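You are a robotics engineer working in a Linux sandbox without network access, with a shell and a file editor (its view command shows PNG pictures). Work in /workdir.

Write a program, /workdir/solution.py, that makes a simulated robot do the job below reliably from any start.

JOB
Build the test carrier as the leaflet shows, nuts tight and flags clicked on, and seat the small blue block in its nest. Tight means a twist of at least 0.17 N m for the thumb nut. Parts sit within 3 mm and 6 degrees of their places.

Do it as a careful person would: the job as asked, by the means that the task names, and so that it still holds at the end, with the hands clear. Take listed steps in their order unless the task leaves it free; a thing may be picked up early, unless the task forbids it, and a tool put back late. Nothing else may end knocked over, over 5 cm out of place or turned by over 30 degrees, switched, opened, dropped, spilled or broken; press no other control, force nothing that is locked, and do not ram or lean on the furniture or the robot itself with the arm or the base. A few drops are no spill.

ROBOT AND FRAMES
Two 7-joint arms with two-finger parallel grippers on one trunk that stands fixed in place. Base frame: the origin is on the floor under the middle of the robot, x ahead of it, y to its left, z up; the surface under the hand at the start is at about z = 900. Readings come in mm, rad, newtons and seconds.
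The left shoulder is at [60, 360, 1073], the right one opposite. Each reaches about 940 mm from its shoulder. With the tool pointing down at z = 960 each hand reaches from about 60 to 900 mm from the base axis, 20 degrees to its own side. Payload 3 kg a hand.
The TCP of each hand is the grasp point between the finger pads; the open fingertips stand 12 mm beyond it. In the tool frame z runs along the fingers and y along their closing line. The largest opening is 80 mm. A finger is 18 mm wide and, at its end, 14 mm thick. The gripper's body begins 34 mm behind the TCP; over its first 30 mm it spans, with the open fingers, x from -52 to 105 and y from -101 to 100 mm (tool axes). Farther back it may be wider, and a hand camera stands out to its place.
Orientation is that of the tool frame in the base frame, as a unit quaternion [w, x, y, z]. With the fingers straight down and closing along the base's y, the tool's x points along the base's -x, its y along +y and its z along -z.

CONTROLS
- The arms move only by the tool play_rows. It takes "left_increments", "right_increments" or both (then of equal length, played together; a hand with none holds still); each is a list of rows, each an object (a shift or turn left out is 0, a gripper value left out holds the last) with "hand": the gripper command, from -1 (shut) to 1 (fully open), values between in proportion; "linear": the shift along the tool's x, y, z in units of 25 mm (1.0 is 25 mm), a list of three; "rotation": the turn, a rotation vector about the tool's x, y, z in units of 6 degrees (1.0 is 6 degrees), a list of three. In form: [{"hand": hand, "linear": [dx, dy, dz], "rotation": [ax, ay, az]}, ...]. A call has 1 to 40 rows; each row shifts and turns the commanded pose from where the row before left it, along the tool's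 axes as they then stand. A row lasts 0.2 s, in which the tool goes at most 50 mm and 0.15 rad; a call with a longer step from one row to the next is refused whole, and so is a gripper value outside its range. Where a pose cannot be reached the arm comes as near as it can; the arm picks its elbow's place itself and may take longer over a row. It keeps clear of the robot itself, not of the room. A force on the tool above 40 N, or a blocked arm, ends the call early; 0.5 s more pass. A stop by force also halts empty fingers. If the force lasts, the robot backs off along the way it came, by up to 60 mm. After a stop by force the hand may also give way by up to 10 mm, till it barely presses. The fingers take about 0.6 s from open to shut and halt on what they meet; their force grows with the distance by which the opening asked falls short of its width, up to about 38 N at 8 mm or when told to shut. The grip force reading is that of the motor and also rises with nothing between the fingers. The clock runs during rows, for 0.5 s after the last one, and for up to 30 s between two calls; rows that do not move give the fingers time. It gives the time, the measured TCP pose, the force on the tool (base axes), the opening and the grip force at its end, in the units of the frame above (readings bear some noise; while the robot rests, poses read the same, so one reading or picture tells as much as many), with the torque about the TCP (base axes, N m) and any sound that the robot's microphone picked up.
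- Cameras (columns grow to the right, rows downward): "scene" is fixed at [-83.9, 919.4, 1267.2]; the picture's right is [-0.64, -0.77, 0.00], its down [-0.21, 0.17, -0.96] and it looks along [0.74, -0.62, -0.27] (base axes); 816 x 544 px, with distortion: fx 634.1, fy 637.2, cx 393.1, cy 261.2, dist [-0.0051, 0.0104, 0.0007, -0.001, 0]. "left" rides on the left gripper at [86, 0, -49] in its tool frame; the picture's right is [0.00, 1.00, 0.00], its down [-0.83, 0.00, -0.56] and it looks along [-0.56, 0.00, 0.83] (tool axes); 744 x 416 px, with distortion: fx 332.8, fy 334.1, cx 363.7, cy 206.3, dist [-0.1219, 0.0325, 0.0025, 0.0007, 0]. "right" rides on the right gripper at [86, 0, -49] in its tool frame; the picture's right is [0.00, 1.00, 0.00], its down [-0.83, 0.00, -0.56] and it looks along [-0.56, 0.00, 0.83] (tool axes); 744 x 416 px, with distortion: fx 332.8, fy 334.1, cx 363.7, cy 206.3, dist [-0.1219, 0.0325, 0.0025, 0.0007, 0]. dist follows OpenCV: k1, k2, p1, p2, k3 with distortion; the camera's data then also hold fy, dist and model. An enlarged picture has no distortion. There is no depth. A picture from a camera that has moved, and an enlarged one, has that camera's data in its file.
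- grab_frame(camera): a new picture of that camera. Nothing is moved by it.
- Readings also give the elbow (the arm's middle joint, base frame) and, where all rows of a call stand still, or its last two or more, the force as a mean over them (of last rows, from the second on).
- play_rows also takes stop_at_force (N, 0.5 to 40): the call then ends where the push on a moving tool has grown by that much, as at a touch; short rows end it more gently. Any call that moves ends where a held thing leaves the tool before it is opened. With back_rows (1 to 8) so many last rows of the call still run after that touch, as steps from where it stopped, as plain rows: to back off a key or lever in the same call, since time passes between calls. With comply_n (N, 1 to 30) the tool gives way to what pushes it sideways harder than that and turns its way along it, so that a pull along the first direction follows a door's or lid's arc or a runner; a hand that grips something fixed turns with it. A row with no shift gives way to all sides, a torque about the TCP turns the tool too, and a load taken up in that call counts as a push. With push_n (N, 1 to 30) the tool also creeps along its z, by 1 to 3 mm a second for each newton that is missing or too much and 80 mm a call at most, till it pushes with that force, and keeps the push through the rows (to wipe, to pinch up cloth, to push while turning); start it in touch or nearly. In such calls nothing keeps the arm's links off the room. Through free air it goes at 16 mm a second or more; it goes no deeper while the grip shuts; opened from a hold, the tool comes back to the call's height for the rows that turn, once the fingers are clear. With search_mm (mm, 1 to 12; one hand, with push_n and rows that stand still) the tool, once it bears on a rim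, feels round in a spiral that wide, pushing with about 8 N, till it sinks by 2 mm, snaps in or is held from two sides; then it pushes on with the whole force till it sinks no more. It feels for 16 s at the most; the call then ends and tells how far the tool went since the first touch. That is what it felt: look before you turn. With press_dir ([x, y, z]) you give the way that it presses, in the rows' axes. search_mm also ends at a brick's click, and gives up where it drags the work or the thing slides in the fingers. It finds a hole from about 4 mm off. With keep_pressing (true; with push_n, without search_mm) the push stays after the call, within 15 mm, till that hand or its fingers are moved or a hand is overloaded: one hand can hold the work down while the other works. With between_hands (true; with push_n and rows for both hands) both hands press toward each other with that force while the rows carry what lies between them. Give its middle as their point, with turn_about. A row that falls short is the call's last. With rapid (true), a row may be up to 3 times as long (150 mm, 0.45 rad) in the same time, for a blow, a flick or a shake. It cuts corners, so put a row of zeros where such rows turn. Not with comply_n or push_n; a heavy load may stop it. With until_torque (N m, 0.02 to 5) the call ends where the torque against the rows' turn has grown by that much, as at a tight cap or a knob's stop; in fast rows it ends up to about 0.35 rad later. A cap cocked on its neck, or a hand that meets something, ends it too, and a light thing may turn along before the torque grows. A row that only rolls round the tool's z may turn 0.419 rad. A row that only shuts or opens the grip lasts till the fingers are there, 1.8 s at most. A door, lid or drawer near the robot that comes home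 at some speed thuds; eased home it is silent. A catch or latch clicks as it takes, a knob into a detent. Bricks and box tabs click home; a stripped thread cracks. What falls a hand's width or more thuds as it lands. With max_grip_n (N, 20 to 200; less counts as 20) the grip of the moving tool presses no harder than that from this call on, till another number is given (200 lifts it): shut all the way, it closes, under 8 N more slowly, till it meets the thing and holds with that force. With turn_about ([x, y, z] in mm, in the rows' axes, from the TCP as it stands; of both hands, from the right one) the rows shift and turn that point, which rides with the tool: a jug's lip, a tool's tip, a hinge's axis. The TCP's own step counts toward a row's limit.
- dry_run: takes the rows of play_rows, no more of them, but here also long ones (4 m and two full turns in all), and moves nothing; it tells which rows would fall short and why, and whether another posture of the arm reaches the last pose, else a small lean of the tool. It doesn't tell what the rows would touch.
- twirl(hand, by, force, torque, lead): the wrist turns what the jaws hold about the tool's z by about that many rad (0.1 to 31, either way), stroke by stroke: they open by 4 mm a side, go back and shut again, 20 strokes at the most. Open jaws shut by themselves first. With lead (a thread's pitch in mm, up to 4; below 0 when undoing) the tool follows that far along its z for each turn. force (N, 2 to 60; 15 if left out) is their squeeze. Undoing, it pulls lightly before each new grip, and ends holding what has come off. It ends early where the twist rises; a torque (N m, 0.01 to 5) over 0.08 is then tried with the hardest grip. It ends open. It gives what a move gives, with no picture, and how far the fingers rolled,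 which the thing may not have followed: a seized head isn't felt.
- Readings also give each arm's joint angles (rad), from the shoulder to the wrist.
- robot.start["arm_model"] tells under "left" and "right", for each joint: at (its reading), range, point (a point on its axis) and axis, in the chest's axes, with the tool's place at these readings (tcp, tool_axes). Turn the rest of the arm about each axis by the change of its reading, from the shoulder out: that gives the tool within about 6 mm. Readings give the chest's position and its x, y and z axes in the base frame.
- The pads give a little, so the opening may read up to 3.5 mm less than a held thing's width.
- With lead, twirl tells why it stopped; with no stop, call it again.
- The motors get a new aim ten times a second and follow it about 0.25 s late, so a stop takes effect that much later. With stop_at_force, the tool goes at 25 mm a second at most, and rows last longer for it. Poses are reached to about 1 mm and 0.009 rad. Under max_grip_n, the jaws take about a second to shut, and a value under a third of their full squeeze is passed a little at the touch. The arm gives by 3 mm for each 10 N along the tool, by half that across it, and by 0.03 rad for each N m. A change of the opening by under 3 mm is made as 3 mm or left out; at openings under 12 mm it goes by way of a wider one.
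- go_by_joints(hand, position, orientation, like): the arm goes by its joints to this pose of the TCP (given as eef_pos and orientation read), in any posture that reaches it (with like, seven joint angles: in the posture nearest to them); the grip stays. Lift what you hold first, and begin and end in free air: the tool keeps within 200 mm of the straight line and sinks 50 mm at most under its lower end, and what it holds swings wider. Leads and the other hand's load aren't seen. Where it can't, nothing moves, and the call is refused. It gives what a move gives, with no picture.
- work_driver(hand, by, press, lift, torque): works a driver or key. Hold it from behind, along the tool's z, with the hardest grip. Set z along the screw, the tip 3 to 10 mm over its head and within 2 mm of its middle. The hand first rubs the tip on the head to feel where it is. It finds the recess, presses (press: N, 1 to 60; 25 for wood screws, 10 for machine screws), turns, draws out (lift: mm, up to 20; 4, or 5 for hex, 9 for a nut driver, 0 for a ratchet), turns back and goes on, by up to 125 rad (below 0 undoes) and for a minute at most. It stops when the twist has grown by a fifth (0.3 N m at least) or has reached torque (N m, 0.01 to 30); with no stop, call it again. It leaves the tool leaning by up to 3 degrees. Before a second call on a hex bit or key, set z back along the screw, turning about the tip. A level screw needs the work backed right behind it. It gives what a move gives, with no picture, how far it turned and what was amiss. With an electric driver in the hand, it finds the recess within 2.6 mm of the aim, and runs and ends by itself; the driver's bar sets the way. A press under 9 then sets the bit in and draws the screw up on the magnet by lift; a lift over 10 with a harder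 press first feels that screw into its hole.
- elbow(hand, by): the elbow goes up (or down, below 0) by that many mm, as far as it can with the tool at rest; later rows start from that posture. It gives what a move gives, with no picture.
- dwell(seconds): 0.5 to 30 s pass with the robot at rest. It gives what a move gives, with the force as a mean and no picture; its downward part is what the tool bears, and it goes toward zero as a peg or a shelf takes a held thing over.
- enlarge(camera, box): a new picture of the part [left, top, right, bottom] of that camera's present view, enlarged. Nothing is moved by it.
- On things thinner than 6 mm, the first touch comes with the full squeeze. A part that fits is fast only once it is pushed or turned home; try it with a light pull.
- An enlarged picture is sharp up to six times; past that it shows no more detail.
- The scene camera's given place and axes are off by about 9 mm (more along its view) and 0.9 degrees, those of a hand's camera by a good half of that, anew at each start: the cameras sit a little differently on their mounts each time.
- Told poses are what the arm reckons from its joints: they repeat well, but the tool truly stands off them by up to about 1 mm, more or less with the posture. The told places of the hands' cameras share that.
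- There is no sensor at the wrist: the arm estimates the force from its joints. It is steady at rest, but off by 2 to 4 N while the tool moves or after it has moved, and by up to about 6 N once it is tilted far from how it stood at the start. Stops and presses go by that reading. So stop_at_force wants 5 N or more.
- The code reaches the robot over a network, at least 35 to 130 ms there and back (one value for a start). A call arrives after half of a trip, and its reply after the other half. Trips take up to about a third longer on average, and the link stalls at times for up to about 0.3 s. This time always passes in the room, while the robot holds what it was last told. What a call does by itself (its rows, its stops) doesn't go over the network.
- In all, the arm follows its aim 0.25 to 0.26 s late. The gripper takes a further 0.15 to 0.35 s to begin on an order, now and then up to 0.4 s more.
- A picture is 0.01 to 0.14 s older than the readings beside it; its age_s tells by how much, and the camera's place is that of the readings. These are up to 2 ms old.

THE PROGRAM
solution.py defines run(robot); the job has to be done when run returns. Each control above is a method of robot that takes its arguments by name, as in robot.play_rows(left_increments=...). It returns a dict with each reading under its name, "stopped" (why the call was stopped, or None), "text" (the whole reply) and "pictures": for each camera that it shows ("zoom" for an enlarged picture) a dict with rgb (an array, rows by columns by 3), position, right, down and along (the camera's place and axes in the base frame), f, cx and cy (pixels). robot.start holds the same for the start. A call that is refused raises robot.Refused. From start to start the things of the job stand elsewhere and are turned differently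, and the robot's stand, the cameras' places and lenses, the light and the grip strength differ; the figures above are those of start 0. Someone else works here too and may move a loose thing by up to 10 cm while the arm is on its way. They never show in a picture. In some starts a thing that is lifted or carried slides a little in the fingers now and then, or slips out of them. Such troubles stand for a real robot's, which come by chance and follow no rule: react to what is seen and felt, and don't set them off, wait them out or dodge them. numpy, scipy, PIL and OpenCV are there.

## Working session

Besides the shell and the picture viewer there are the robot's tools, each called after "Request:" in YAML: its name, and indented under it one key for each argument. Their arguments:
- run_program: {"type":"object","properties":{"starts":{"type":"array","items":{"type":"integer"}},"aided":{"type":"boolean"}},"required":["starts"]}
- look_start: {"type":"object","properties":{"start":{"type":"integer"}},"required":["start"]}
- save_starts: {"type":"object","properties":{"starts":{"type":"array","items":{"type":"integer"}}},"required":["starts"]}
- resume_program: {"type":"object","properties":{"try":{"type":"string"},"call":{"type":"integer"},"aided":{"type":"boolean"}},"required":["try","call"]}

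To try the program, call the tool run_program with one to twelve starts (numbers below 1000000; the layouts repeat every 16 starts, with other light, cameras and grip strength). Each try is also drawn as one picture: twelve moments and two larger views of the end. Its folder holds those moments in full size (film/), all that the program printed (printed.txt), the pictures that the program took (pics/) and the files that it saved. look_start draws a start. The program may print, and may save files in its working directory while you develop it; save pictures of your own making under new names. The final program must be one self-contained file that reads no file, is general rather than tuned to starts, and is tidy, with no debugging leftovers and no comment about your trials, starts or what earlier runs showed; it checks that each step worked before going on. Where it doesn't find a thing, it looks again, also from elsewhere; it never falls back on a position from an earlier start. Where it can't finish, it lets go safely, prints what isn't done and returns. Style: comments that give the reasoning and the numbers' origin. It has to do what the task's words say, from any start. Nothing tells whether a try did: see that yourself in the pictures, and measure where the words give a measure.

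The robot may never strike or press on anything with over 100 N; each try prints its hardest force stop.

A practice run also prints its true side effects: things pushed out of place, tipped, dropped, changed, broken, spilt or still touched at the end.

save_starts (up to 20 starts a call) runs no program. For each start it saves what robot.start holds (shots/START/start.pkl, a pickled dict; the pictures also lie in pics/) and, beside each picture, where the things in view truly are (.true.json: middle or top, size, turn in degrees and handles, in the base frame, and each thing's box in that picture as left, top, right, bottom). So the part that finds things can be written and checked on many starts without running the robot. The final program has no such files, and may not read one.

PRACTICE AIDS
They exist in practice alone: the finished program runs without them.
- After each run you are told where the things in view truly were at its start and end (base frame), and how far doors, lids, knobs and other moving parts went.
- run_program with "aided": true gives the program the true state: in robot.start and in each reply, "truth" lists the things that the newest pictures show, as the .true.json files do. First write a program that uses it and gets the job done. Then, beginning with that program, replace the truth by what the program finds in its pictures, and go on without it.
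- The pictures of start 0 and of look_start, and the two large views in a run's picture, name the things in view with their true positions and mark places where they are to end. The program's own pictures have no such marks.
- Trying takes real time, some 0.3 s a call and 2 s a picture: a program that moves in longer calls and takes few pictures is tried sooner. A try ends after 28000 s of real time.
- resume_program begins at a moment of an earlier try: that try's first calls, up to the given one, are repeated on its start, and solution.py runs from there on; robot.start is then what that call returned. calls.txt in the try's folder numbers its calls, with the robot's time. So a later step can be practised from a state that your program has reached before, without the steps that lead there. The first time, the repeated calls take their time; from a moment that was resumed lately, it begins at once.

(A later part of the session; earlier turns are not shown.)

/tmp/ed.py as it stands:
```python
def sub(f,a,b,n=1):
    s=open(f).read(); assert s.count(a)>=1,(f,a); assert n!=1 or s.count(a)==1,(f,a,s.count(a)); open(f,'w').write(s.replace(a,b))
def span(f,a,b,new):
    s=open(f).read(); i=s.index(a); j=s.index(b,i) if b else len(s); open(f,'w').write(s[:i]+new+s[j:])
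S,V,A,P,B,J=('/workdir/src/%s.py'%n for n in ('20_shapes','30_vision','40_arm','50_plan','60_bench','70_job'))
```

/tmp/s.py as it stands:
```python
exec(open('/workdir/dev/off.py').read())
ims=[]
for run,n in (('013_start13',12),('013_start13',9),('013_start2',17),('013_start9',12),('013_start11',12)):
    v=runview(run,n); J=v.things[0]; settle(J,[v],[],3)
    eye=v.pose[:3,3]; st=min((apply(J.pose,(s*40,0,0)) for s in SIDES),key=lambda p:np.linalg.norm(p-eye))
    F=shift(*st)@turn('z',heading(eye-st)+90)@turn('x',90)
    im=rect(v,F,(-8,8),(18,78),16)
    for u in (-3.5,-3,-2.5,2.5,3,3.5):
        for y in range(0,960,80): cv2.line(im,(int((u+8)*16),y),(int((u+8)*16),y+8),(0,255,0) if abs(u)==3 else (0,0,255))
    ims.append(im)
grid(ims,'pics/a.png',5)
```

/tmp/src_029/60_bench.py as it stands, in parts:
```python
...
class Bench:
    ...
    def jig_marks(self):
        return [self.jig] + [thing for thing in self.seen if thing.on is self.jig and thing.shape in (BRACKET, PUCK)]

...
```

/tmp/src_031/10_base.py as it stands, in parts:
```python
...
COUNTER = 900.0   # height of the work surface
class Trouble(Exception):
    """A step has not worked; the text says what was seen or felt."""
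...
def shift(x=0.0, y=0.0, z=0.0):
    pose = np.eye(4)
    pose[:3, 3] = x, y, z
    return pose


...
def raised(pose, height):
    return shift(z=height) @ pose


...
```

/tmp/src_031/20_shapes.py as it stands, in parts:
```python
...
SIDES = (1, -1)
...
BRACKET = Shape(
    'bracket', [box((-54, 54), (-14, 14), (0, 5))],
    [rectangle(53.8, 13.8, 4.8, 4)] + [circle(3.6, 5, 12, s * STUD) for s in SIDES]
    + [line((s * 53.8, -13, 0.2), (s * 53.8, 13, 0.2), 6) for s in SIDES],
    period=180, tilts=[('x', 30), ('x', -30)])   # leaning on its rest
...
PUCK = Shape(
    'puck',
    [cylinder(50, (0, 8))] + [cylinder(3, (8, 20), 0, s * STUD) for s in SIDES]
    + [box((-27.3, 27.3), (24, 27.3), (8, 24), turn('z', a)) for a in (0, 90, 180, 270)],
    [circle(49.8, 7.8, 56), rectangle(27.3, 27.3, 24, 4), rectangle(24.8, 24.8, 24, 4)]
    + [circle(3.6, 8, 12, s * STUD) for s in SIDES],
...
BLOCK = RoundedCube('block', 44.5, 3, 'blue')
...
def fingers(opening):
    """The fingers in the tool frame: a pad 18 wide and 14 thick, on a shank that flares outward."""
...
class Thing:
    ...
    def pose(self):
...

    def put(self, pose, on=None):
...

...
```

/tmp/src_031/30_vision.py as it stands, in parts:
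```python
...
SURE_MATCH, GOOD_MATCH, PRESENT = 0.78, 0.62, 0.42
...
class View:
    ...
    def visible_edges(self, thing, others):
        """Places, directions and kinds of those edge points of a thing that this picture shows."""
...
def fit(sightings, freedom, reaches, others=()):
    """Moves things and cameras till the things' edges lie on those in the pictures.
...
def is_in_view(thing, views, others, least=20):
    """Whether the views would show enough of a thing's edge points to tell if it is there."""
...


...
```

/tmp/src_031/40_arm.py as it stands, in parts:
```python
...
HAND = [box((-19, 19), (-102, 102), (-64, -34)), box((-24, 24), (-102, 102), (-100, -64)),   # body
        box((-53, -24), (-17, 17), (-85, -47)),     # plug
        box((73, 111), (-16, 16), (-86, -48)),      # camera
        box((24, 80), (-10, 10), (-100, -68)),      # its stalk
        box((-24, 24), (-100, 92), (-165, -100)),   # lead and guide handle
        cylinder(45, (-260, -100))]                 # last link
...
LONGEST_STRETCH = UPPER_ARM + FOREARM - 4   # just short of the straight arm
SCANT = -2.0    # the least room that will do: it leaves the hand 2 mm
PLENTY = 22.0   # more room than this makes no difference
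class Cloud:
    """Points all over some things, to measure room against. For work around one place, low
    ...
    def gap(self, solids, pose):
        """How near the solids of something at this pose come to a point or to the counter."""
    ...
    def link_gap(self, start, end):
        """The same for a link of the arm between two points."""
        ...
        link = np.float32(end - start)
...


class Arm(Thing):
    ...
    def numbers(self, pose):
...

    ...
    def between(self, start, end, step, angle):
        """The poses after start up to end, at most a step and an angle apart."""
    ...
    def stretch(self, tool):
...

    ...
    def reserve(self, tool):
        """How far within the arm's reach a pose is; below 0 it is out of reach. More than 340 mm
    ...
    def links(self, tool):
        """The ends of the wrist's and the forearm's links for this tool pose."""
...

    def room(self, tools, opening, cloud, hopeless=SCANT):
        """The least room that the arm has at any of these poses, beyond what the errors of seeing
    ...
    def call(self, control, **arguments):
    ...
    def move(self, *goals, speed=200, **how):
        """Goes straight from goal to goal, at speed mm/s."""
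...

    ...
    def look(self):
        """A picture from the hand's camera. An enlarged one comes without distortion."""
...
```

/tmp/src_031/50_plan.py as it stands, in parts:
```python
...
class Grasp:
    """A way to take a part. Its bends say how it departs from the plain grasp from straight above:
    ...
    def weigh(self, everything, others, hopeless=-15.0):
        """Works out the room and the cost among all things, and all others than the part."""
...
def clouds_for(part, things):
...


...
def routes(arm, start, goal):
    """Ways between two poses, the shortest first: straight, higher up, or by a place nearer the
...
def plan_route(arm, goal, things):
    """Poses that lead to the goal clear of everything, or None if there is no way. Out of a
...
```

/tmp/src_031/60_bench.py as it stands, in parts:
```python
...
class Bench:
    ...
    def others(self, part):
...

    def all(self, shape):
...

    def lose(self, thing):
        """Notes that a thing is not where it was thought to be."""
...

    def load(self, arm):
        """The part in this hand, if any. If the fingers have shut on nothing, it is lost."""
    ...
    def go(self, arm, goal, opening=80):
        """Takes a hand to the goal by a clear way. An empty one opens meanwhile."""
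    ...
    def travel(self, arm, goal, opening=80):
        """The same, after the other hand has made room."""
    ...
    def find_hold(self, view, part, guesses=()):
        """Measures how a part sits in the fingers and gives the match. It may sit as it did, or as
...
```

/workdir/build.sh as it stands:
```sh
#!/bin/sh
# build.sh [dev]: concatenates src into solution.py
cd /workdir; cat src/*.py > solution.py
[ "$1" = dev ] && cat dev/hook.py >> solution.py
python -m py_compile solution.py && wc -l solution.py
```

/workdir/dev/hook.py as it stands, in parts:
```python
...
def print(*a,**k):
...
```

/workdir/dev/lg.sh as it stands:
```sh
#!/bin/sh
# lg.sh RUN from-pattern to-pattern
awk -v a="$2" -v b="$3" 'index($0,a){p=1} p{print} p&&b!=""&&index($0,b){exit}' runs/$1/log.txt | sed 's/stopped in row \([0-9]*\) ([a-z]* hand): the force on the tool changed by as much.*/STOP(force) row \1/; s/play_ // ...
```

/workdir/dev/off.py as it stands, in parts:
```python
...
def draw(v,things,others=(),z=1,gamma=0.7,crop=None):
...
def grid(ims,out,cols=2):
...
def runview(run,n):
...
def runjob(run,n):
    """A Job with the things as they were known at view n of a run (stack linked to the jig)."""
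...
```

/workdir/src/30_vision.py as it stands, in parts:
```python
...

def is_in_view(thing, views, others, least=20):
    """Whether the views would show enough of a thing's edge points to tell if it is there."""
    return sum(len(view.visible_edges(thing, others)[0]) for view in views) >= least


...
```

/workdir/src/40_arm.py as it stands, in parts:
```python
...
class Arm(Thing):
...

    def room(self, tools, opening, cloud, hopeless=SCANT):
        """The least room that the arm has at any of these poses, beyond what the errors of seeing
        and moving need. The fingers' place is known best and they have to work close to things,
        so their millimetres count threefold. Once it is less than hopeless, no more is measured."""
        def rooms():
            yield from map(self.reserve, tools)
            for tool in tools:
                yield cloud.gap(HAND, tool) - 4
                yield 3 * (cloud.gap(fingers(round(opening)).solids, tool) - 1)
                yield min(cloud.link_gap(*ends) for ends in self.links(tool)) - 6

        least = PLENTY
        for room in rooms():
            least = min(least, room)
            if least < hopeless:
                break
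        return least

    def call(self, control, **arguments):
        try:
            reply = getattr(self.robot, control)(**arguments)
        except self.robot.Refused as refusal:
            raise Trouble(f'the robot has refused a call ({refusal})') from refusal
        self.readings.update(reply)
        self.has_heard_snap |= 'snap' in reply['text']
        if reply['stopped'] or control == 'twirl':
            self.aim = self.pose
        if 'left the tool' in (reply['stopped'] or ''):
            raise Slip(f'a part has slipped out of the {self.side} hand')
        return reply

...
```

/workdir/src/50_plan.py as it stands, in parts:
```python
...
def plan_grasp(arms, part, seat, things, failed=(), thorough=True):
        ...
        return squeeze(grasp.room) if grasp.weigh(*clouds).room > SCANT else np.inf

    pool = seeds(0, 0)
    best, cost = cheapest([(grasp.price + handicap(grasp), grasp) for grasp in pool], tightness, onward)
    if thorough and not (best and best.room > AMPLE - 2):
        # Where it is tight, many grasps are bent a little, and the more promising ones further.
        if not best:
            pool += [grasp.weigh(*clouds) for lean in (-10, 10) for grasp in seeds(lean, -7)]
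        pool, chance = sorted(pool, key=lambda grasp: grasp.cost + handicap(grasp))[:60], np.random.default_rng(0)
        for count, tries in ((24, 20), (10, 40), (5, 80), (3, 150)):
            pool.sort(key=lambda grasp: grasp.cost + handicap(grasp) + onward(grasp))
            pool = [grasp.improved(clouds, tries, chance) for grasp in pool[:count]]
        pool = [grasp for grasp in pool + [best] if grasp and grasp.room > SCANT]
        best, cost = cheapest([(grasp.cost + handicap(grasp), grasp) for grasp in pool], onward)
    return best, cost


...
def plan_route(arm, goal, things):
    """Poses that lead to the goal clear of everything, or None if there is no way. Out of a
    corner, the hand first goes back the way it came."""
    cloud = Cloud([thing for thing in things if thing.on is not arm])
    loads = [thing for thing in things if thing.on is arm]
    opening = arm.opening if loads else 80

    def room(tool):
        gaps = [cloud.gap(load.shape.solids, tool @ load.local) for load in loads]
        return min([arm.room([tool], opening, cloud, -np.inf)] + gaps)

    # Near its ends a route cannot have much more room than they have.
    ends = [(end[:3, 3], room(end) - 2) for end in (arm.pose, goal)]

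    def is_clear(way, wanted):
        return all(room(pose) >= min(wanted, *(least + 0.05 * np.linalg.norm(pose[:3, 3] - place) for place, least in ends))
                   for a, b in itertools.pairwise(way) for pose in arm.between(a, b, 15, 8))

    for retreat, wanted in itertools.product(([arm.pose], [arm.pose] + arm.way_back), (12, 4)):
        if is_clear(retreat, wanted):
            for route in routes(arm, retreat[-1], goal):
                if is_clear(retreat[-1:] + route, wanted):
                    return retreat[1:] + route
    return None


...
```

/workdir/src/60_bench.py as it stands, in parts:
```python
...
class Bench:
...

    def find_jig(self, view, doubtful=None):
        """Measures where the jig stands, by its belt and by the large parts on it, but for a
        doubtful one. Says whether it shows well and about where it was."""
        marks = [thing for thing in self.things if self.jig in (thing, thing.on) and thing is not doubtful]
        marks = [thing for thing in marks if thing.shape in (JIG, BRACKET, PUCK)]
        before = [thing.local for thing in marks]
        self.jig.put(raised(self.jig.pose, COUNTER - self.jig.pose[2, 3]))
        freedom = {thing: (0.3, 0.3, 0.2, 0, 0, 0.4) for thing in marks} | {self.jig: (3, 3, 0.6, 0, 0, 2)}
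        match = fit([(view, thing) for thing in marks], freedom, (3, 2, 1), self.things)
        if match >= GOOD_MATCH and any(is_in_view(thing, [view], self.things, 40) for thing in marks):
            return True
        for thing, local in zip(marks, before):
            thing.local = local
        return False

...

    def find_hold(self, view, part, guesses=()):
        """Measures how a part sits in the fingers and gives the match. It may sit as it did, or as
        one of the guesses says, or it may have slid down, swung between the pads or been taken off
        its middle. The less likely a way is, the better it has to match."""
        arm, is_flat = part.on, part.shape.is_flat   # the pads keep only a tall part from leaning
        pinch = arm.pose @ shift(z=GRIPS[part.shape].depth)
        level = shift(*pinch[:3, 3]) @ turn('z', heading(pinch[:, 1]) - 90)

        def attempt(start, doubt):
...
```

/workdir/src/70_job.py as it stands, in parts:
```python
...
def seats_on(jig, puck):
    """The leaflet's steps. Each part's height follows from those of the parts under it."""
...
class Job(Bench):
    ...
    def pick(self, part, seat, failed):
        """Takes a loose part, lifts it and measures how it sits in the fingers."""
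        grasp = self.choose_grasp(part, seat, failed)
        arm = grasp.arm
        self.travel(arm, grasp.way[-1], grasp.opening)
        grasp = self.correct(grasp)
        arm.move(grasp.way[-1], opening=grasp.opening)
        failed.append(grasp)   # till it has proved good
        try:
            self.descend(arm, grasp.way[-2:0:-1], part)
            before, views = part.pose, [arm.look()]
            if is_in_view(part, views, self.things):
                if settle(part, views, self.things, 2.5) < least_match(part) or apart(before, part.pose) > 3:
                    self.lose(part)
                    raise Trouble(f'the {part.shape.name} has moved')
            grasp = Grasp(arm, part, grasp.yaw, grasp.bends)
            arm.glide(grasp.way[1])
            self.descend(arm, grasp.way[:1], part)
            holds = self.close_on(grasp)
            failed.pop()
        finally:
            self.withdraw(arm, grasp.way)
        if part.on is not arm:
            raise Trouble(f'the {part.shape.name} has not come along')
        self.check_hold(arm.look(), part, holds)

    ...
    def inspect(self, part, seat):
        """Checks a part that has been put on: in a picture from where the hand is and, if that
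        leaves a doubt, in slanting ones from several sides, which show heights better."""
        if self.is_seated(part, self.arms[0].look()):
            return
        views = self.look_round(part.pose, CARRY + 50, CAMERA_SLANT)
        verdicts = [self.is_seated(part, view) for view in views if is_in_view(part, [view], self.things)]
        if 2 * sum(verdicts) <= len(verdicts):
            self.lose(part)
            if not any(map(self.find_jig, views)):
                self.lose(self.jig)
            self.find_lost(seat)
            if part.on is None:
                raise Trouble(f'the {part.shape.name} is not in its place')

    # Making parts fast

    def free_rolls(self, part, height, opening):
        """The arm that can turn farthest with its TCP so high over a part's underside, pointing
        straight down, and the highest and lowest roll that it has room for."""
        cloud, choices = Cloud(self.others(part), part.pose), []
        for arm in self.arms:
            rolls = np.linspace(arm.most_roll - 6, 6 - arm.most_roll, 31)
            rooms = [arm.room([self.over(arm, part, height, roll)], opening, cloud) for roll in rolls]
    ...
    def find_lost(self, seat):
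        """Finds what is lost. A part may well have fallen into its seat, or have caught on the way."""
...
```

View /workdir/runs/031_start1024/film.png

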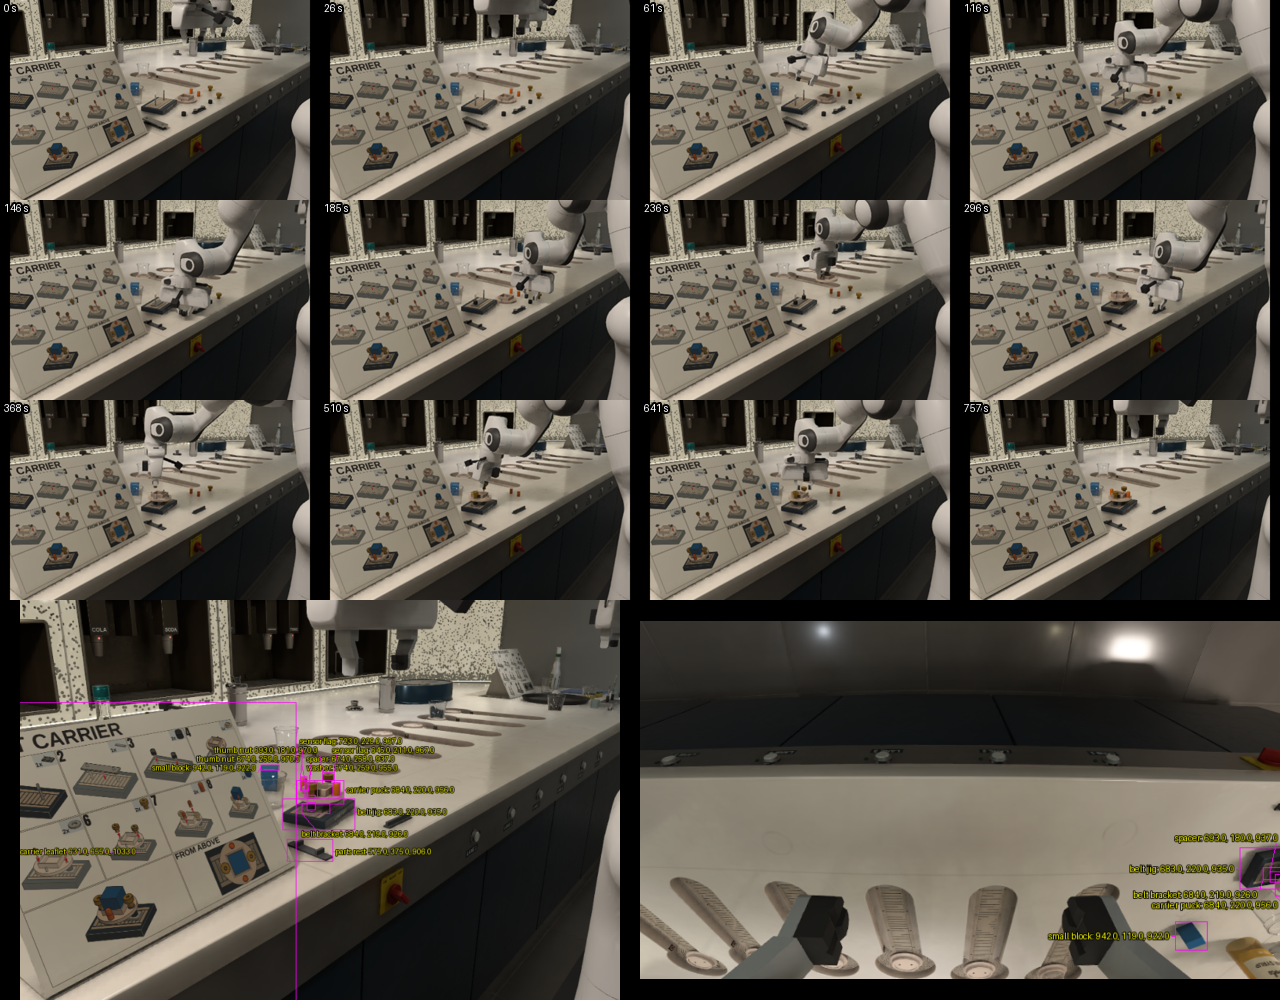

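```bash
cd /workdir; export OMP_NUM_THREADS=1 OPENBLAS_NUM_THREADS=1; cat > /tmp/b6.py <<'E'
exec(open('/workdir/dev/off.py').read())
run='031_start1024'
job,v=runjob(run,82)
block,=job.all(BLOCK); puck,=job.all(PUCK)
seat=seats_on(job.jig,puck)[-1]
arm=job.arms[0]
g=Grasp(arm,block,90,np.array([12.8,21.3,38.6,0,.7,.4,0])).weigh(*clouds_for(block,job.things))
print(arm.side,g.yaw,g.bends,g.room,arm.numbers(g.way[-1]),arm.numbers(arm.pose),arm.most_roll)
cloud=Cloud(job.things)
for op in (g.opening,80):
  for tool in g.way:
    print(op,'reserve %.1f stretch %.1f hand %.1f fingers %.1f links %.1f'%(arm.reserve(tool),LONGEST_STRETCH-arm.stretch(tool),cloud.gap(HAND,tool)-4,3*(cloud.gap(fingers(round(op)).solids,tool)-1),min(cloud.link_gap(*e) for e in arm.links(tool))-6))
print(plan_route(arm,g.way[-1],job.things))
res=[]
for r in routes(arm,arm.pose,g.way[-1]):
    w=[arm.pose]+r
    R=np.array([arm.room([p],80,cloud,-np.inf) for a,b in itertools.pairwise(w) for p in arm.between(a,b,15,8)])
    res.append((R.min(),R,r))
for m,R,r in sorted(res,key=lambda x:-x[0])[:5]:
    print([arm.numbers(p).round() for p in r]); print(R.round())
E
python3 /tmp/b6.py
```

```text
left 90 [12.8 21.3 38.6  0.   0.7  0.4  0. ] 2.8072965145281614 [ 931.33  130.69 1044.11 -147.19   38.6     0.  ] [ 721.5   229.6  1037.3    69.36   -0.1    -0.13] 150.00000153147607
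60.4 reserve 2.8 stretch 10.0 hand 18.0 fingers 3.0 links 4.5
60.4 reserve 2.8 stretch 10.3 hand 18.0 fingers 15.2 links 26.3
60.4 reserve 2.8 stretch 9.4 hand 18.0 fingers 63.0 links 119.8
60.4 reserve 2.8 stretch 5.7 hand 18.0 fingers 63.0 links 119.9
80 reserve 2.8 stretch 10.0 hand 18.0 fingers 30.3 links 4.5
80 reserve 2.8 stretch 10.3 hand 18.0 fingers 41.5 links 26.3
80 reserve 2.8 stretch 9.4 hand 18.0 fingers 63.0 links 119.8
80 reserve 2.8 stretch 5.7 hand 18.0 fingers 63.0 links 119.9
None
[array([ 600.,  150., 1044.,   69.,   -0.,   -0.]), array([ 600.,  150., 1044., -147.,   39.,    0.]), array([ 931.,  131., 1044., -147.,   39.,    0.])]
[18. 18. 18. 18. 18. 18. 18. 18. 18. 18. 18. 18. 18. 18. 18. 18. 18. 18. 18. 18. 18. 18. 18. 18. 18. 18. 18. 18. 18. 18. 18. 18. 18. 18. 18. 18. 11.  3.  3.  3.  3.  3.  3.  3.  3.  3.  3.  3.  3.
  3.  3.  3.  3.  3.  3.  3.  3.  3.  3.  3.  3.]
[array([ 600.,  150., 1044.,   69.,   -0.,   -0.]), array([ 600.,  150., 1044., -147.,   39.,    0.]), array([ 931.,  131., 1044., -147.,   39.,    0.]), array([ 931.,  131., 1044., -147.,   39.,    0.])]
[18. 18. 18. 18. 18. 18. 18. 18. 18. 18. 18. 18. 18. 18. 18. 18. 18. 18. 18. 18. 18. 18. 18. 18. 18. 18. 18. 18. 18. 18. 18. 18. 18. 18. 18. 18. 11.  3.  3.  3.  3.  3.  3.  3.  3.  3.  3.  3.  3.
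  3.  3.  3.  3.  3.  3.  3.  3.  3.  3.  3.  3.  3.]
[array([ 722.,  230., 1044.,   69.,   -0.,   -0.]), array([ 600.,  150., 1044.,   69.,   -0.,   -0.]), array([ 600.,  150., 1044., -147.,   39.,    0.]), array([ 931.,  131., 1044., -147.,   39.,    0.])]
[18. 18. 18. 18. 18. 18. 18. 18. 18. 18. 18. 18. 18. 18. 18. 18. 18. 18. 18. 18. 18. 18. 18. 18. 18. 18. 18. 18. 18. 18. 18. 18. 18. 18. 18. 18. 18. 11.  3.  3.  3.  3.  3.  3.  3.  3.  3.  3.  3.
  3.  3.  3.  3.  3.  3.  3.  3.  3.  3.  3.  3.  3.]
[array([ 600.,  150., 1090.,   69.,   -0.,   -0.]), array([ 600.,  150., 1090., -147.,   39.,    0.]), array([ 931.,  131., 1044., -147.,   39.,    0.])]
[18. 18. 18. 18. 18. 18. 18. 18. 18. 18. 18. 18. 18. 18. 18. 18. 18. 18. 18. 18. 18. 18. 18. 18. 18. 18. 18. 18. 18. 18. 18. 18. 18. 18. 18. 18. 18. 11.  3.  3.  3.  3.  3.  3.  3.  3.  3.  3.  3.
  3.  3.  3.  3.  3.  3.  3.  3.  3.  3.  3.  3.  3.]
[array([ 722.,  230., 1090.,   69.,   -0.,   -0.]), array([ 600.,  150., 1090.,   69.,   -0.,   -0.]), array([ 600.,  150., 1090., -147.,   39.,    0.]), array([ 931.,  131., 1044., -147.,   39.,    0.])]
[18. 18. 18. 18. 18. 18. 18. 18. 18. 18. 18. 18. 18. 18. 18. 18. 18. 18. 18. 18. 18. 18. 18. 18. 18. 18. 18. 18. 18. 18. 18. 18. 18. 18. 18. 18. 18. 18. 18. 18. 11.  3.  3.  3.  3.  3.  3.  3.  3.
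  3.  3.  3.  3.  3.  3.  3.  3.  3.  3.  3.  3.  3.  3.  3.  3.]
```

```bash
cd /workdir; cat > /tmp/p2.py <<'E'
exec(open('/tmp/ed.py').read())
span(A,'    def room(self, tools','    def call(','''    def gaps(self, tool, opening, cloud):
        """The room of the hand, the fingers and the links, beyond what the errors of seeing and
        moving need. The fingers' place is known best and they have to work close to things, so
        their millimetres count threefold."""
        yield cloud.gap(HAND, tool) - 4
        yield 3 * (cloud.gap(fingers(round(opening)).solids, tool) - 1)
        yield min(cloud.link_gap(*ends) for ends in self.links(tool)) - 6

    def room(self, tools, opening, cloud, hopeless=SCANT):
        """The least reserve or gap at any of these poses. Once it is less than hopeless, no more is measured."""
        least = PLENTY
        for room in itertools.chain(map(self.reserve, tools), *(self.gaps(tool, opening, cloud) for tool in tools)):
            least = min(least, room)
            if least < hopeless:
                break
        return least

''')
span(P,'    def room(tool):\n        gaps','    for retreat, wanted in','''    def gap(tool):
        return min(*arm.gaps(tool, opening, cloud), *(cloud.gap(load.shape.solids, tool @ load.local) for load in loads))

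    # A route cannot have more reserve than its ends, nor a much wider gap near them.
    reserve = min(arm.reserve(arm.pose), arm.reserve(goal)) - 2
    ends = [(end[:3, 3], gap(end) - 2) for end in (arm.pose, goal)]

    def is_free(tool, wanted):
        allowed = [least + 0.05 * np.linalg.norm(tool[:3, 3] - place) for place, least in ends]
        return arm.reserve(tool) >= min(wanted, reserve) and gap(tool) >= min(wanted, *allowed)

    def is_clear(way, wanted):
        return all(is_free(tool, wanted) for a, b in itertools.pairwise(way) for tool in arm.between(a, b, 15, 8))

''')
sub(P,"[:60], np.random.default_rng(0)","[:60], np.random.default_rng(len(failed))")
sub(J,'''        arm = grasp.arm
        self.travel(arm, grasp.way[-1], grasp.opening)
''','''        arm = grasp.arm
        failed.append(grasp)   # till it has proved good
        self.travel(arm, grasp.way[-1], grasp.opening)
''')
sub(J,'''        arm.move(grasp.way[-1], opening=grasp.opening)
        failed.append(grasp)   # till it has proved good
''','''        arm.move(grasp.way[-1], opening=grasp.opening)
''')
span(J,'        if 2 * sum(verdicts) <= len(verdicts):','    # Making parts fast','''        if 2 * sum(verdicts) > len(verdicts):
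            return
        if not any(self.find_jig(view, part) for view in views):
            self.lose(self.jig)
            raise Trouble('the jig is not where it was')
        self.lose(part)
        self.find_lost(seat)
        if part.on is None:
            raise Trouble(f'the {part.shape.name} is not in its place')

''')
span(B,'    def find_jig(','    def find_hold(','''    def jig_marks(self):
        """What the jig's place is told by: its belt and the large parts on it."""
        return [self.jig] + [thing for thing in self.things if thing.on is self.jig and thing.shape in (BRACKET, PUCK)]

    def find_jig(self, view, doubtful=None):
        """Measures where the jig stands, without regard to a doubtful part. Says whether it is
        still about where it was."""
        marks = [thing for thing in self.jig_marks() if thing is not doubtful]
        before = [thing.local for thing in marks]
        self.jig.put(raised(self.jig.pose, COUNTER - self.jig.pose[2, 3]))
        freedom = {thing: (0.3, 0.3, 0.2, 0, 0, 0.4) for thing in marks} | {self.jig: (3, 3, 0.6, 0, 0, 2)}
        if fit([(view, thing) for thing in marks], freedom, (3, 2, 1), self.things) >= GOOD_MATCH:
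            return True
        for thing, local in zip(marks, before):
            thing.local = local
        return False

    def check_jig(self, view):
        """Measures the jig before the hand goes down to it: in this view from where the hand is
        or else from a step aside, as a part in the hand can hide the whole belt."""
        if sum(len(view.visible_edges(thing, self.things)[0]) for thing in self.jig_marks()) > 40 and self.find_jig(view):
            return
        arm = self.arms[0]
        top, opening, cloud = arm.aim, arm.opening, Cloud(self.others(self.load(arm)))
        aside = max((top @ shift(y=60 * s) for s in SIDES), key=lambda tool: arm.room([tool], 80, cloud))
        self.go(arm, aside, opening)
        if not self.find_jig(arm.look()):
            self.lose(self.jig)
            raise Trouble('the jig is not where it was')
        self.go(arm, top, opening)

''')
sub(V,'''def is_in_view(thing, views, others, least=20):
    """Whether the views would show enough of a thing's edge points to tell if it is there."""
    return sum(len(view.visible_edges(thing, others)[0]) for view in views) >= least
''','''def is_in_view(thing, views, others):
    """Whether the views would show enough of a thing to tell if it is there."""
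    return sum(len(view.visible_edges(thing, others)[0]) for view in views) >= 20
''')
E
python3 /tmp/p2.py; ./build.sh dev; export OMP_NUM_THREADS=1 OPENBLAS_NUM_THREADS=1; python3 /tmp/b6.py | sed -n 10,14p | cut -c1-200;  W=190 dev/lg.sh 031_start1030 "> pick bracket" "> pick spacer" | grep -v look; W=190 dev/lg.sh 031_start1020 "> place bracket" "> ease" 
```

```text
2167 solution.py
[array([[  -1.  ,   -0.05,    0.  ,  600.  ],
       [  -0.05,    1.  ,   -0.  ,  150.  ],
       [  -0.  ,   -0.  ,   -1.  , 1044.11],
       [   0.  ,    0.  ,    0.  ,    1.  ]]), array([[   0.65,   -0.55,    0.52,  600.  ],
       [  -0.43,   -0.83,   -0.34,  150.  ],
> pick bracket [126 real, 21 cpu]
> choose_grasp bracket [126 real, 21 cpu]
 grasp left yaw 0 bends [44. 5.2 35.9 -12.6 0. -8. 0. ] room 0.4 cost 61.8
 #34 t86 l n7 hand35 [521.3 214. 1009. -122.4 34.7 -15.4] F [0.9, -0.8, -0.3] w 34.8 J [-0.2, -0.3, 0.5] sw 39 (20s) 
 recheck v14 jig 1.2; leaflet MISSING; bracket 1.4; bracket rest 0.0; ERR [-1.2 1.5 0.5] yaw -0.5 tt 0 
 #36 t88 l n3 hand35 [520.5 214.3 1009.1 -121.8 34.7 -15.4] F [0.7, -1.0, -0.3] w 34.8 J [-0.2, -0.3, 0.5] sw 40 (2s) 
 #37 t91 l n15 stop10 [520.7 214.6 937.7 -121.8 34.8 -15.3] F [0.7, 0.2, 2.2] w 34.8 J [-0.3, -0.1, 0.6] sw 13 (3s) 
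 fit v15 0.97 bracket [567.3 215. 911.8 179.6 0. 0. ] ERR [-0.7 1. -0.7] yaw -0.4 tt 0;
 #39 t93 l n3 [519.9 213.8 939.1 -121.7 34.7 -15.4] F [1.0, 0.3, 1.4] w 34.8 J [-0.3, -0.1, 0.6] sw 12 (1s) 
 #40 t94 l n4 stop10 [519.8 214. 922.9 -121.7 34.8 -15.3] F [-0.4, 0.5, 0.3] w 34.8 J [-0.3, -0.0, 0.6] sw 20 (2s) 
 #41 t95 l n1 hand0 [519.7 213.9 922.8 -121.8 34.7 -15.4] F [-0.5, 0.2, 0.3] w 27.6 J [-0.3, -0.0, 0.6] sw 20 (2s) 
 #42 t100 l n19 stop15 [519.7 214. 1009.7 -121.7 34.7 -15.4] F [-0.2, -0.3, -2.4] w 27.6 J [-0.2, -0.3, 0.5] sw 38 (7s) 
 hold v16 0.93 moved [-0.06 -0.22 0.9 2.38 -0.54 2.31] [567. 219.2 998.8 -175.7 -0.9 -3.3] ERR [0.1 1.1 -0.7] yaw 0.3 tt 1
> place bracket [183 real, 29 cpu]
 #44 t104 l n14 [581.7 31.6 1011. -34. 35.9 -11.4] F [0.6, 0.1, -1.8] w 27.6 J [0.2, 0.6, 0.7] sw 79 (5s) 
 hold v17 0.98 moved [-0.06 -0.04 0.29 -1.61 -0.17 -1.37] [593. 78.1 1000.3 -104.8 -0.2 2.3] ERR [-0.1 1.1 -1.2] yaw 0.2 tt 2
 fit v17 1.00 jig [593.4 77. 900.1 74.8 -0. -0. ] ERR [-0.6 1. 0.6] yaw -0.2 tt 0;
 #46 t106 l n6 [582.3 30. 986.8 -35.8 36. -14. ] F [-0.1, -0.2, -0.5] w 27.6 J [0.2, 0.7, 0.7] sw 80 (3s) 
 #47 t107 l n3 [582.3 30.2 984.4 -35.9 36. -14.1] F [-0.2, -0.9, -0.7] w 27.6 J [0.2, 0.7, 0.7] sw 81 (3s) 
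 #48 t108 l n1 stop12 [582.5 30.1 983. -35.9 36. -14.1] F [-0.2, -0.8, -0.5] w 27.6 J [0.2, 0.7, 0.7] sw 81 (2s) 
> ease_past bracket [198 real, 29 cpu]
 #49 t113 l n24 [582. 31. 980.3 -36.3 35.5 -14. ] F [1.2, -0.4, -2.0] w 27.6 J [0.2, 0.7, 0.7] sw 81 (9s) 
 #50 t119 l n24 [582. 30.4 977.5 -35.9 35.6 -14.3] F [0.6, 0.4, -1.1] w 27.6 J [0.2, 0.7, 0.6] sw 80 (11s) 
 #51 t120 l n4 [582.1 30.8 975.9 -36. 35.6 -14.3] F [0.5, 0.2, -1.0] w 27.6 J [0.2, 0.7, 0.6] sw 81 (2s) 
 hold v18 0.95 moved [0.2 -0.26 0.04 0.21 -0.64 0.13] [592.9 77.6 964.9 -104.9 -0.8 -0.4] ERR [-0.1 1.6 -0.6] yaw 0.1 tt 0
 #53 t122 l n3 stop12 [581.8 30.4 965.5 -36.1 36.4 -14. ] F [0.8, -0.3, -0.3] w 27.6 J [0.2, 0.7, 0.6] sw 81 (2s) 
> ease_past bracket [225 real, 29 cpu]
 #54 t127 l n24 [581.9 30.5 963.2 -36. 36.6 -13.7] F [1.2, -1.0, -1.2] w 27.6 J [0.2, 0.7, 0.7] sw 84 (9s) 
 #55 t132 l n24 [582. 30.5 961.1 -36.2 36.2 -14.1] F [0.3, 0.5, -1.9] w 27.6 J [0.2, 0.7, 0.6] sw 83 (11s) 
 #56 t138 l n24 [582.4 30.1 960.9 -36.2 36.3 -14.4] F [-0.8, 0.7, -1.8] w 27.6 J [0.2, 0.7, 0.6] sw 83 (10s) 
 #57 t139 l n4 [582.3 30.2 958.7 -36.2 36.3 -14.4] F [-0.2, 0.9, -0.8] w 27.6 J [0.2, 0.7, 0.6] sw 83 (3s) 
 hold v19 0.91 moved [0.08 -0.2 -0.1 -0.92 -1.16 -0.64] [593.1 77. 947.5 -104.9 -1.3 0.8] ERR [0. 1. -1.] yaw 0.1 tt 0
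 #59 t141 l n4 stop10 [582.7 30.4 949.6 -36.2 36.3 -14.4] F [-0.6, 0.5, 0.1] w 27.6 J [0.2, 0.7, 0.6] sw 83 (3s) 
 #60 t142 l n1 hand37 [582.8 30.4 949.7 -36.2 36.3 -14.4] F [-0.6, 0.2, 0.7] w 37.7 J [0.2, 0.7, 0.6] sw 83 (2s) 
 #61 t144 l n6 [582.5 30.7 1011.3 -36.2 36.3 -14.4] F [0.6, -0.8, -1.7] w 37.7 J [0.3, 0.6, 0.6] sw 75 (2s) 
> inspect bracket [267 real, 30 cpu]
 fit v20 1.00 jig [592.8 77.2 899.8 74.7 -0. -0. ] ERR [-0.2 1.2 0.3] yaw -0.3 tt 0;
 fit v20 1.00 bracket [592.9 77.1 922.4 -105.4 -0.1 0.6] ERR [-1.1 1.1 -1.1] yaw -0.4 tt 0;
> pick spacer [269 real, 30 cpu]
> place bracket [176 real, 25 cpu]
 #44 t102 l n12 [572.6 38.1 1008.9 -16.1 0.1 0.1] F [1.1, -1.8, -1.6] w 27.4 J [0.2, 0.2, 0.4] sw 24 (5s) 
 #45 look 17 left
 hold v17 1.00 moved [0.05 -0.04 -0.02 -0.04 -0.03 0.11] [575.2 81. 999.9 86.5 0.2 -0. ] ERR [0.2 1. -0.6] yaw -0.5 tt 0
 fit v17 0.00 jig [575.7 80.8 900. 86.6 -0. -0. ] ERR [-0.3 0.8 0.5] yaw -0.4 tt 0;
 #46 t104 l n4 [632.9 33.8 1008.3 -19.2 0.5 0.3] F [0.8, -3.2, -1.3] w 27.4 J [0.2, 0.4, 0.4] sw 33 (3s) 
 #47 look 18 left
 fit v18 1.00 jig [576.2 80.5 899.2 86.7 -0. -0. ] ERR [0.2 0.5 -0.3] yaw -0.3 tt 0;
 #48 t106 l n4 [573.1 37.6 1009.5 -16.1 0.1 -0.1] F [-0.1, -1.2, -4.4] w 27.4 J [0.2, 0.3, 0.4] sw 24 (3s) 
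 #49 t108 l n6 [573.3 37.6 984.4 -15.6 -0. -0.2] F [-1.7, -3.0, -3.9] w 27.4 J [0.2, 0.3, 0.4] sw 27 (4s) 
 #50 t109 l n3 [574.3 37.2 982. -16.1 0.4 0.2] F [-1.0, -2.2, -3.8] w 27.4 J [0.2, 0.3, 0.4] sw 28 (2s) 
 #51 t110 l n1 stop12 [574. 37.2 980.3 -16.1 0.4 0.2] F [-0.9, -2.3, -3.1] w 27.4 J [0.2, 0.3, 0.4] sw 28 (1s) 
> ease_past bracket [199 real, 26 cpu]
```

```bash
cd /workdir; W=170 dev/lg.sh 031_start1028 "> pick bracket" "> pick spacer" | grep -v "look\|recheck" | head -80
```

```text
> pick bracket [134 real, 20 cpu]
> choose_grasp bracket [134 real, 20 cpu]
 grasp left yaw 180 bends [44. 3.5 20. 0. 4.2 -3.9 0. ] room 2.2 cost 42.9
 #34 t89 l n37 hand39 [558.2 300.5 1011.9 -112. 20.3 -0.3] F [2.8, 0.1, -0.6] w 39.5 J [0.1, -0.2, -0.0] sw 2 (25s) 
 #36 t91 l n3 hand39 [558.2 300.5 1011.8 -112. 20.3 -0.3] F [2.8, 0.1, -0.6] w 39.5 J [0.1, -0.2, -0.0] sw 2 (1s) 
 #37 t94 l n15 stop10 [557.4 299.9 940.4 -111.9 20.3 -0.3] F [1.2, 1.1, 0.8] w 39.5 J [0.1, -0.0, -0.0] sw 7 (4s) 
 fit v15 1.00 bracket [602.4 310.9 912.2 12.9 -0. 0. ] ERR [-0.6 -0.1 -0.3] yaw -0.1 tt 0;
 #39 t96 l n3 [558.4 301. 940.4 -111.2 19.9 0.4] F [2.2, 1.0, -1.2] w 39.5 J [0.1, -0.0, -0.0] sw 6 (1s) 
 #40 t97 l n4 stop10 [558.2 300.9 924.4 -111.2 19.9 0.4] F [2.4, 1.1, 0.5] w 39.5 J [0.1, 0.0, -0.0] sw 8 (1s) 
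 #41 t98 l n1 hand0 [558.1 300.9 924.4 -111.3 20. 0.4] F [2.6, 0.7, 0.6] w 27.6 J [0.1, 0.0, -0.0] sw 8 (2s) 
 #42 t103 l n19 stop15 [558.1 301.8 1012.3 -111.3 19.9 0.4] F [1.9, 1.0, -2.5] w 27.6 J [0.1, -0.2, -0.0] sw 3 (8s) 
 hold v16 0.96 moved [0.56 0.06 0.26 0.23 0.06 -0.31] [602.5 315.4 1000.2 17.2 0.1 -0.3] ERR [-0.5 -0.6 -0.3] yaw 0.2 tt 1
> place bracket [196 real, 29 cpu]
 #44 l play_rows RAISED a part has slipped out of the left hand [604.6 146. 1012.1 -22.9 20.1 0. ] w 0.0 stopped in row 12 (left hand): the held thing left the tool; the 
!!! Setback: a part has slipped out of the left hand.
> relocate bracket [201 real, 29 cpu]
> search [201 real, 29 cpu]
 #45 t108 l n5 hand80 [602.5 203.3 1110. -28.9 20. 0.2] F [1.7, -1.3, -0.4] w 79.4 J [0.2, 0.1, 0.2] sw 9 (2s) 
 #47 t110 l n11 hand80 [594.8 197.4 1109.6 32. 20.1 0.1] F [2.3, -0.2, 1.4] w 79.4 J [0.2, 0.2, 0.1] sw 7 (3s) 
 #49 t114 l n13 hand80 [596.5 184.4 1110.2 108.1 20.1 0.2] F [0.7, 0.1, 0.1] w 79.4 J [0.2, 0.1, 0.0] sw 4 (4s) 
 found bracket [617.1 203.5 924. 54.9 0. -0. ] truth [([618.0, 203.0, 926.0], 55.0, 180)]
> pick bracket [339 real, 138 cpu]
> choose_grasp bracket [339 real, 138 cpu]
> drag bracket [351 real, 148 cpu]
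 #51 t146 l n10 hand2 [612.2 203.2 1042. 55.8 12.2 -0.1] F [1.4, 0.9, -0.1] w 2.8 J [0.2, 0.2, 0.1] sw 3 (28s) 
 #52 t148 l n3 [611.5 204. 1043.1 55.8 12.2 -0.1] F [1.5, 0.6, -0.8] w 2.8 J [0.2, 0.2, 0.1] sw 4 (3s) 
 #53 t152 l n19 stop10 [611.9 203.8 953.6 55.8 12.2 -0.1] F [2.4, 0.3, 1.4] w 2.8 J [0.2, 0.3, 0.1] sw 5 (4s) 
 #54 t155 l n10 stop5 [612.4 203.9 942.6 55.8 11.9 -0.1] F [3.4, -0.9, 0.3] w 2.8 J [0.2, 0.3, 0.1] sw 5 (3s) STOP(force) row 10
 #55 t162 l n34 [675.3 127.1 935.1 60.7 11.9 -0.1] F [1.8, 2.7, 3.6] w 2.5 J [0.3, 0.6, 0.1] sw 10 (13s) 
 #56 t165 l n9 [674.3 127.1 1041.2 60.8 11.9 -0.1] F [2.5, -0.7, -0.2] w 2.8 J [0.3, 0.5, 0.1] sw 7 (2s) 
!!! Setback: there is no room to grasp the bracket.
> relocate bracket [406 real, 151 cpu]
> search [406 real, 151 cpu]
 #57 t167 l n8 hand80 [672.7 121.2 1110. 96.3 20.1 -0.1] F [1.6, -1.6, -0.4] w 79.8 J [0.3, 0.5, 0.1] sw 1 (3s) 
 #59 t171 l n18 hand80 [677.8 136.3 1110.6 -10. 20.2 0.4] F [1.7, 0.4, -0.9] w 79.8 J [0.3, 0.5, 0.2] sw 21 (4s) 
 #61 t174 l n13 hand80 [690.1 133.2 1109.1 -85.1 20. -0.1] F [2.2, 0.0, 1.2] w 79.8 J [0.1, 0.3, 0.4] sw 26 (3s) 
 found bracket [683. 139.7 915.1 4. 16.2 6. ] truth [([683.0, 140.0, 917.0], 4.0, 164)]
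> pick bracket [544 real, 258 cpu]
> choose_grasp bracket [544 real, 258 cpu]
> drag bracket [544 real, 258 cpu]
 #63 t206 l n7 hand2 [684.9 138.8 1031.7 -111.6 -0. 0.3] F [2.8, 0.2, -0.3] w 1.5 J [-0.0, 0.4, 0.4] sw 40 (27s) 
 #64 t208 l n3 [684. 139.4 1031.8 -111.6 -0.3 -0.1] F [3.1, -0.2, 0.0] w 1.5 J [-0.0, 0.4, 0.4] sw 40 (3s) 
 #65 t212 l n19 stop10 [684.2 139.5 943.2 -111.6 -0.3 -0.1] F [3.3, -1.0, 1.0] w 1.5 J [-0.0, 0.5, 0.4] sw 49 (4s) 
 #66 t215 l n10 stop5 [684. 139.5 934.1 -111.6 -0.3 -0.1] F [3.1, -0.5, 2.1] w 1.5 J [-0.0, 0.5, 0.4] sw 49 (3s) STOP(force) row 9
 #67 t219 l n21 [673.7 80.7 917. -106.5 0. -0.2] F [3.8, 4.9, 5.2] w 1.9 J [0.1, 0.6, 0.4] sw 53 (7s) 
 #68 t222 l n10 [673.1 80.4 1029.7 -106.5 -0.1 -0.2] F [2.3, 0.4, 0.3] w 1.5 J [0.0, 0.5, 0.5] sw 44 (4s) 
!!! Setback: there is no room to grasp the bracket.
> relocate bracket [601 real, 264 cpu]
> search [601 real, 264 cpu]
 #69 t224 l n5 hand80 [682.7 82. 1109.9 -111. 19.9 -0.1] F [2.2, 1.8, -1.4] w 79.9 J [0.0, 0.3, 0.5] sw 31 (2s) 
 #71 t227 l n13 hand80 [673. 90.9 1109.3 -36.2 19.9 0.2] F [3.2, 0.6, -2.3] w 79.9 J [0.3, 0.4, 0.3] sw 28 (3s) 
 #73 t233 l n24 hand80 [662.8 75. 1110.7 100.3 20. 0. ] F [1.7, 1.1, -0.6] w 79.9 J [0.3, 0.5, 0.1] sw 1 (4s) 
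 found bracket [675.6 98.5 900. 4.4 -0. -0. ] truth []
> pick bracket [772 real, 369 cpu]
> choose_grasp bracket [772 real, 369 cpu]
 grasp left yaw 0 bends [0. 0. 0. 0. 0. 0. 0.] room 0.6 cost 16.3
 #75 t265 l n7 hand43 [675.7 98.1 1013.2 72.3 -0. 0. ] F [3.4, 1.6, -1.0] w 42.9 J [0.4, 0.4, 0.1] sw 5 (24s) 
 #77 t266 l n3 hand43 [675.7 98.1 1013.2 72.8 -0. 0. ] F [3.3, 1.5, -0.8] w 42.9 J [0.4, 0.4, 0.1] sw 5 (1s) 
 #78 t270 l n18 stop10 [675.1 98. 928.9 72.8 -0. 0. ] F [1.2, 1.1, 1.1] w 42.9 J [0.4, 0.5, 0.1] sw 7 (4s) 
 fit v27 0.94 bracket [675.5 98.3 899.4 4.8 -0. -0. ] ;
 #80 t272 l n3 [676.1 98.7 929. 72.7 -0. 0. ] F [1.0, 0.4, 0.6] w 42.9 J [0.4, 0.5, 0.1] sw 6 (1s) 
 #81 t273 l n4 stop10 [675.9 98.4 912.6 72.7 -0. 0. ] F [1.8, 0.8, 1.3] w 42.9 J [0.4, 0.5, 0.1] sw 6 (2s) 
 #82 t275 l n7 stop5 [676. 98.3 912.4 72.7 -0. 0. ] F [2.1, 0.6, 1.8] w 42.9 J [0.4, 0.5, 0.1] sw 6 (2s) STOP(force) row 6
 #83 t276 l n3 [676. 98.3 912.4 72.7 -0. 0. ] F [1.9, 0.7, 1.8] w 42.9 J [0.4, 0.5, 0.1] sw 6 (1s) 
 #84 t278 l n1 hand0 [676. 98.3 912.4 73.1 -0. 0. ] F [1.3, 0.9, 1.3] w 27.3 J [0.4, 0.5, 0.1] sw 6 (2s) 
 #85 t283 l n22 stop15 [676.1 98.6 1013.2 73. -0. 0. ] F [2.0, 0.6, -3.0] w 27.3 J [0.4, 0.4, 0.1] sw 5 (7s) 
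 hold v28 0.98 moved [0.55 0.07 -0.39 -0.11 -0.12 0.3 ] [675.6 98.6 1000.4 4.7 -0.1 0.1] ERR [-0.4 -0.4 -0.1] yaw -0.3 tt 180
> place bracket [837 real, 380 cpu]
 #87 t287 l n16 [604.6 190.6 1013.1 -25.3 -0.1 -0.1] F [3.1, -1.1, -1.3] w 27.3 J [0.1, 0.1, 0.2] sw 8 (6s) 
 hold v29 0.97 moved [0.07 -0.05 -0.07 0.94 0.05 0.06] [604.5 191.2 1000.4 -87.9 -0.2 -0.9] ERR [-0.5 0.2 -0.1] yaw 0.1 tt 180
 fit v29 1.00 jig [603.8 191.2 900. 92.2 0. -0. ] ERR [-0.2 0.2 0.5] yaw 0.2 tt 0;
 #89 t289 l n6 [604.1 190.5 989.4 -25.3 0.1 0.7] F [1.4, 0.7, 0.5] w 27.3 J [0.1, 0.2, 0.2] sw 9 (2s) 
 #90 t290 l n3 [604. 190.4 986. -25.2 0.1 0.7] F [2.6, -0.5, -0.7] w 27.3 J [0.1, 0.2, 0.2] sw 9 (2s) 
 #91 t291 l n1 stop12 [603.8 190.5 984.7 -25.2 0.1 0.7] F [3.0, 0.0, -1.0] w 27.3 J [0.1, 0.2, 0.2] sw 10 (1s) 
> ease_past bracket [850 real, 380 cpu]
 #92 t296 l n24 [602.9 190.9 981.4 -25.1 0.1 0.9] F [3.2, -0.7, -0.5] w 27.3 J [0.1, 0.2, 0.2] sw 10 (9s) 
 #93 t302 l n24 [603.2 190.2 978.5 -24.6 -0. 1.1] F [2.3, 0.2, -2.2] w 27.3 J [0.1, 0.2, 0.2] sw 9 (9s) 
 #94 t303 l n4 [603.2 190.3 977.3 -25.1 -0. 1.1] F [1.8, 1.0, -1.0] w 27.3 J [0.1, 0.2, 0.2] sw 9 (3s) 
 hold v30 0.97 moved [0.29 0.09 -0.29 -0.44 0.26 0.14] [603.5 191.2 964.9 -88. 0.2 0.7] ERR [-0.6 0.2 -0.6] yaw 0.0 tt 179
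 #96 t305 l n3 stop12 [603.7 190.3 966.6 -25.2 -0.3 0.7] F [1.8, -0.3, -0.6] w 27.3 J [0.1, 0.2, 0.2] sw 11 (1s) 
```

```bash
cd /workdir; export OMP_NUM_THREADS=1; cat > /tmp/b7.py <<'E'
exec(open('/workdir/dev/off.py').read())
ims=[]
for n in (14,15,26,27,28,31):
    v=runview('031_start1028',n); ims.append(draw(v,[],z=1))
grid(ims,'/tmp/a.png',2)
E
python3 /tmp/b7.py
```

```text
(no output)
```

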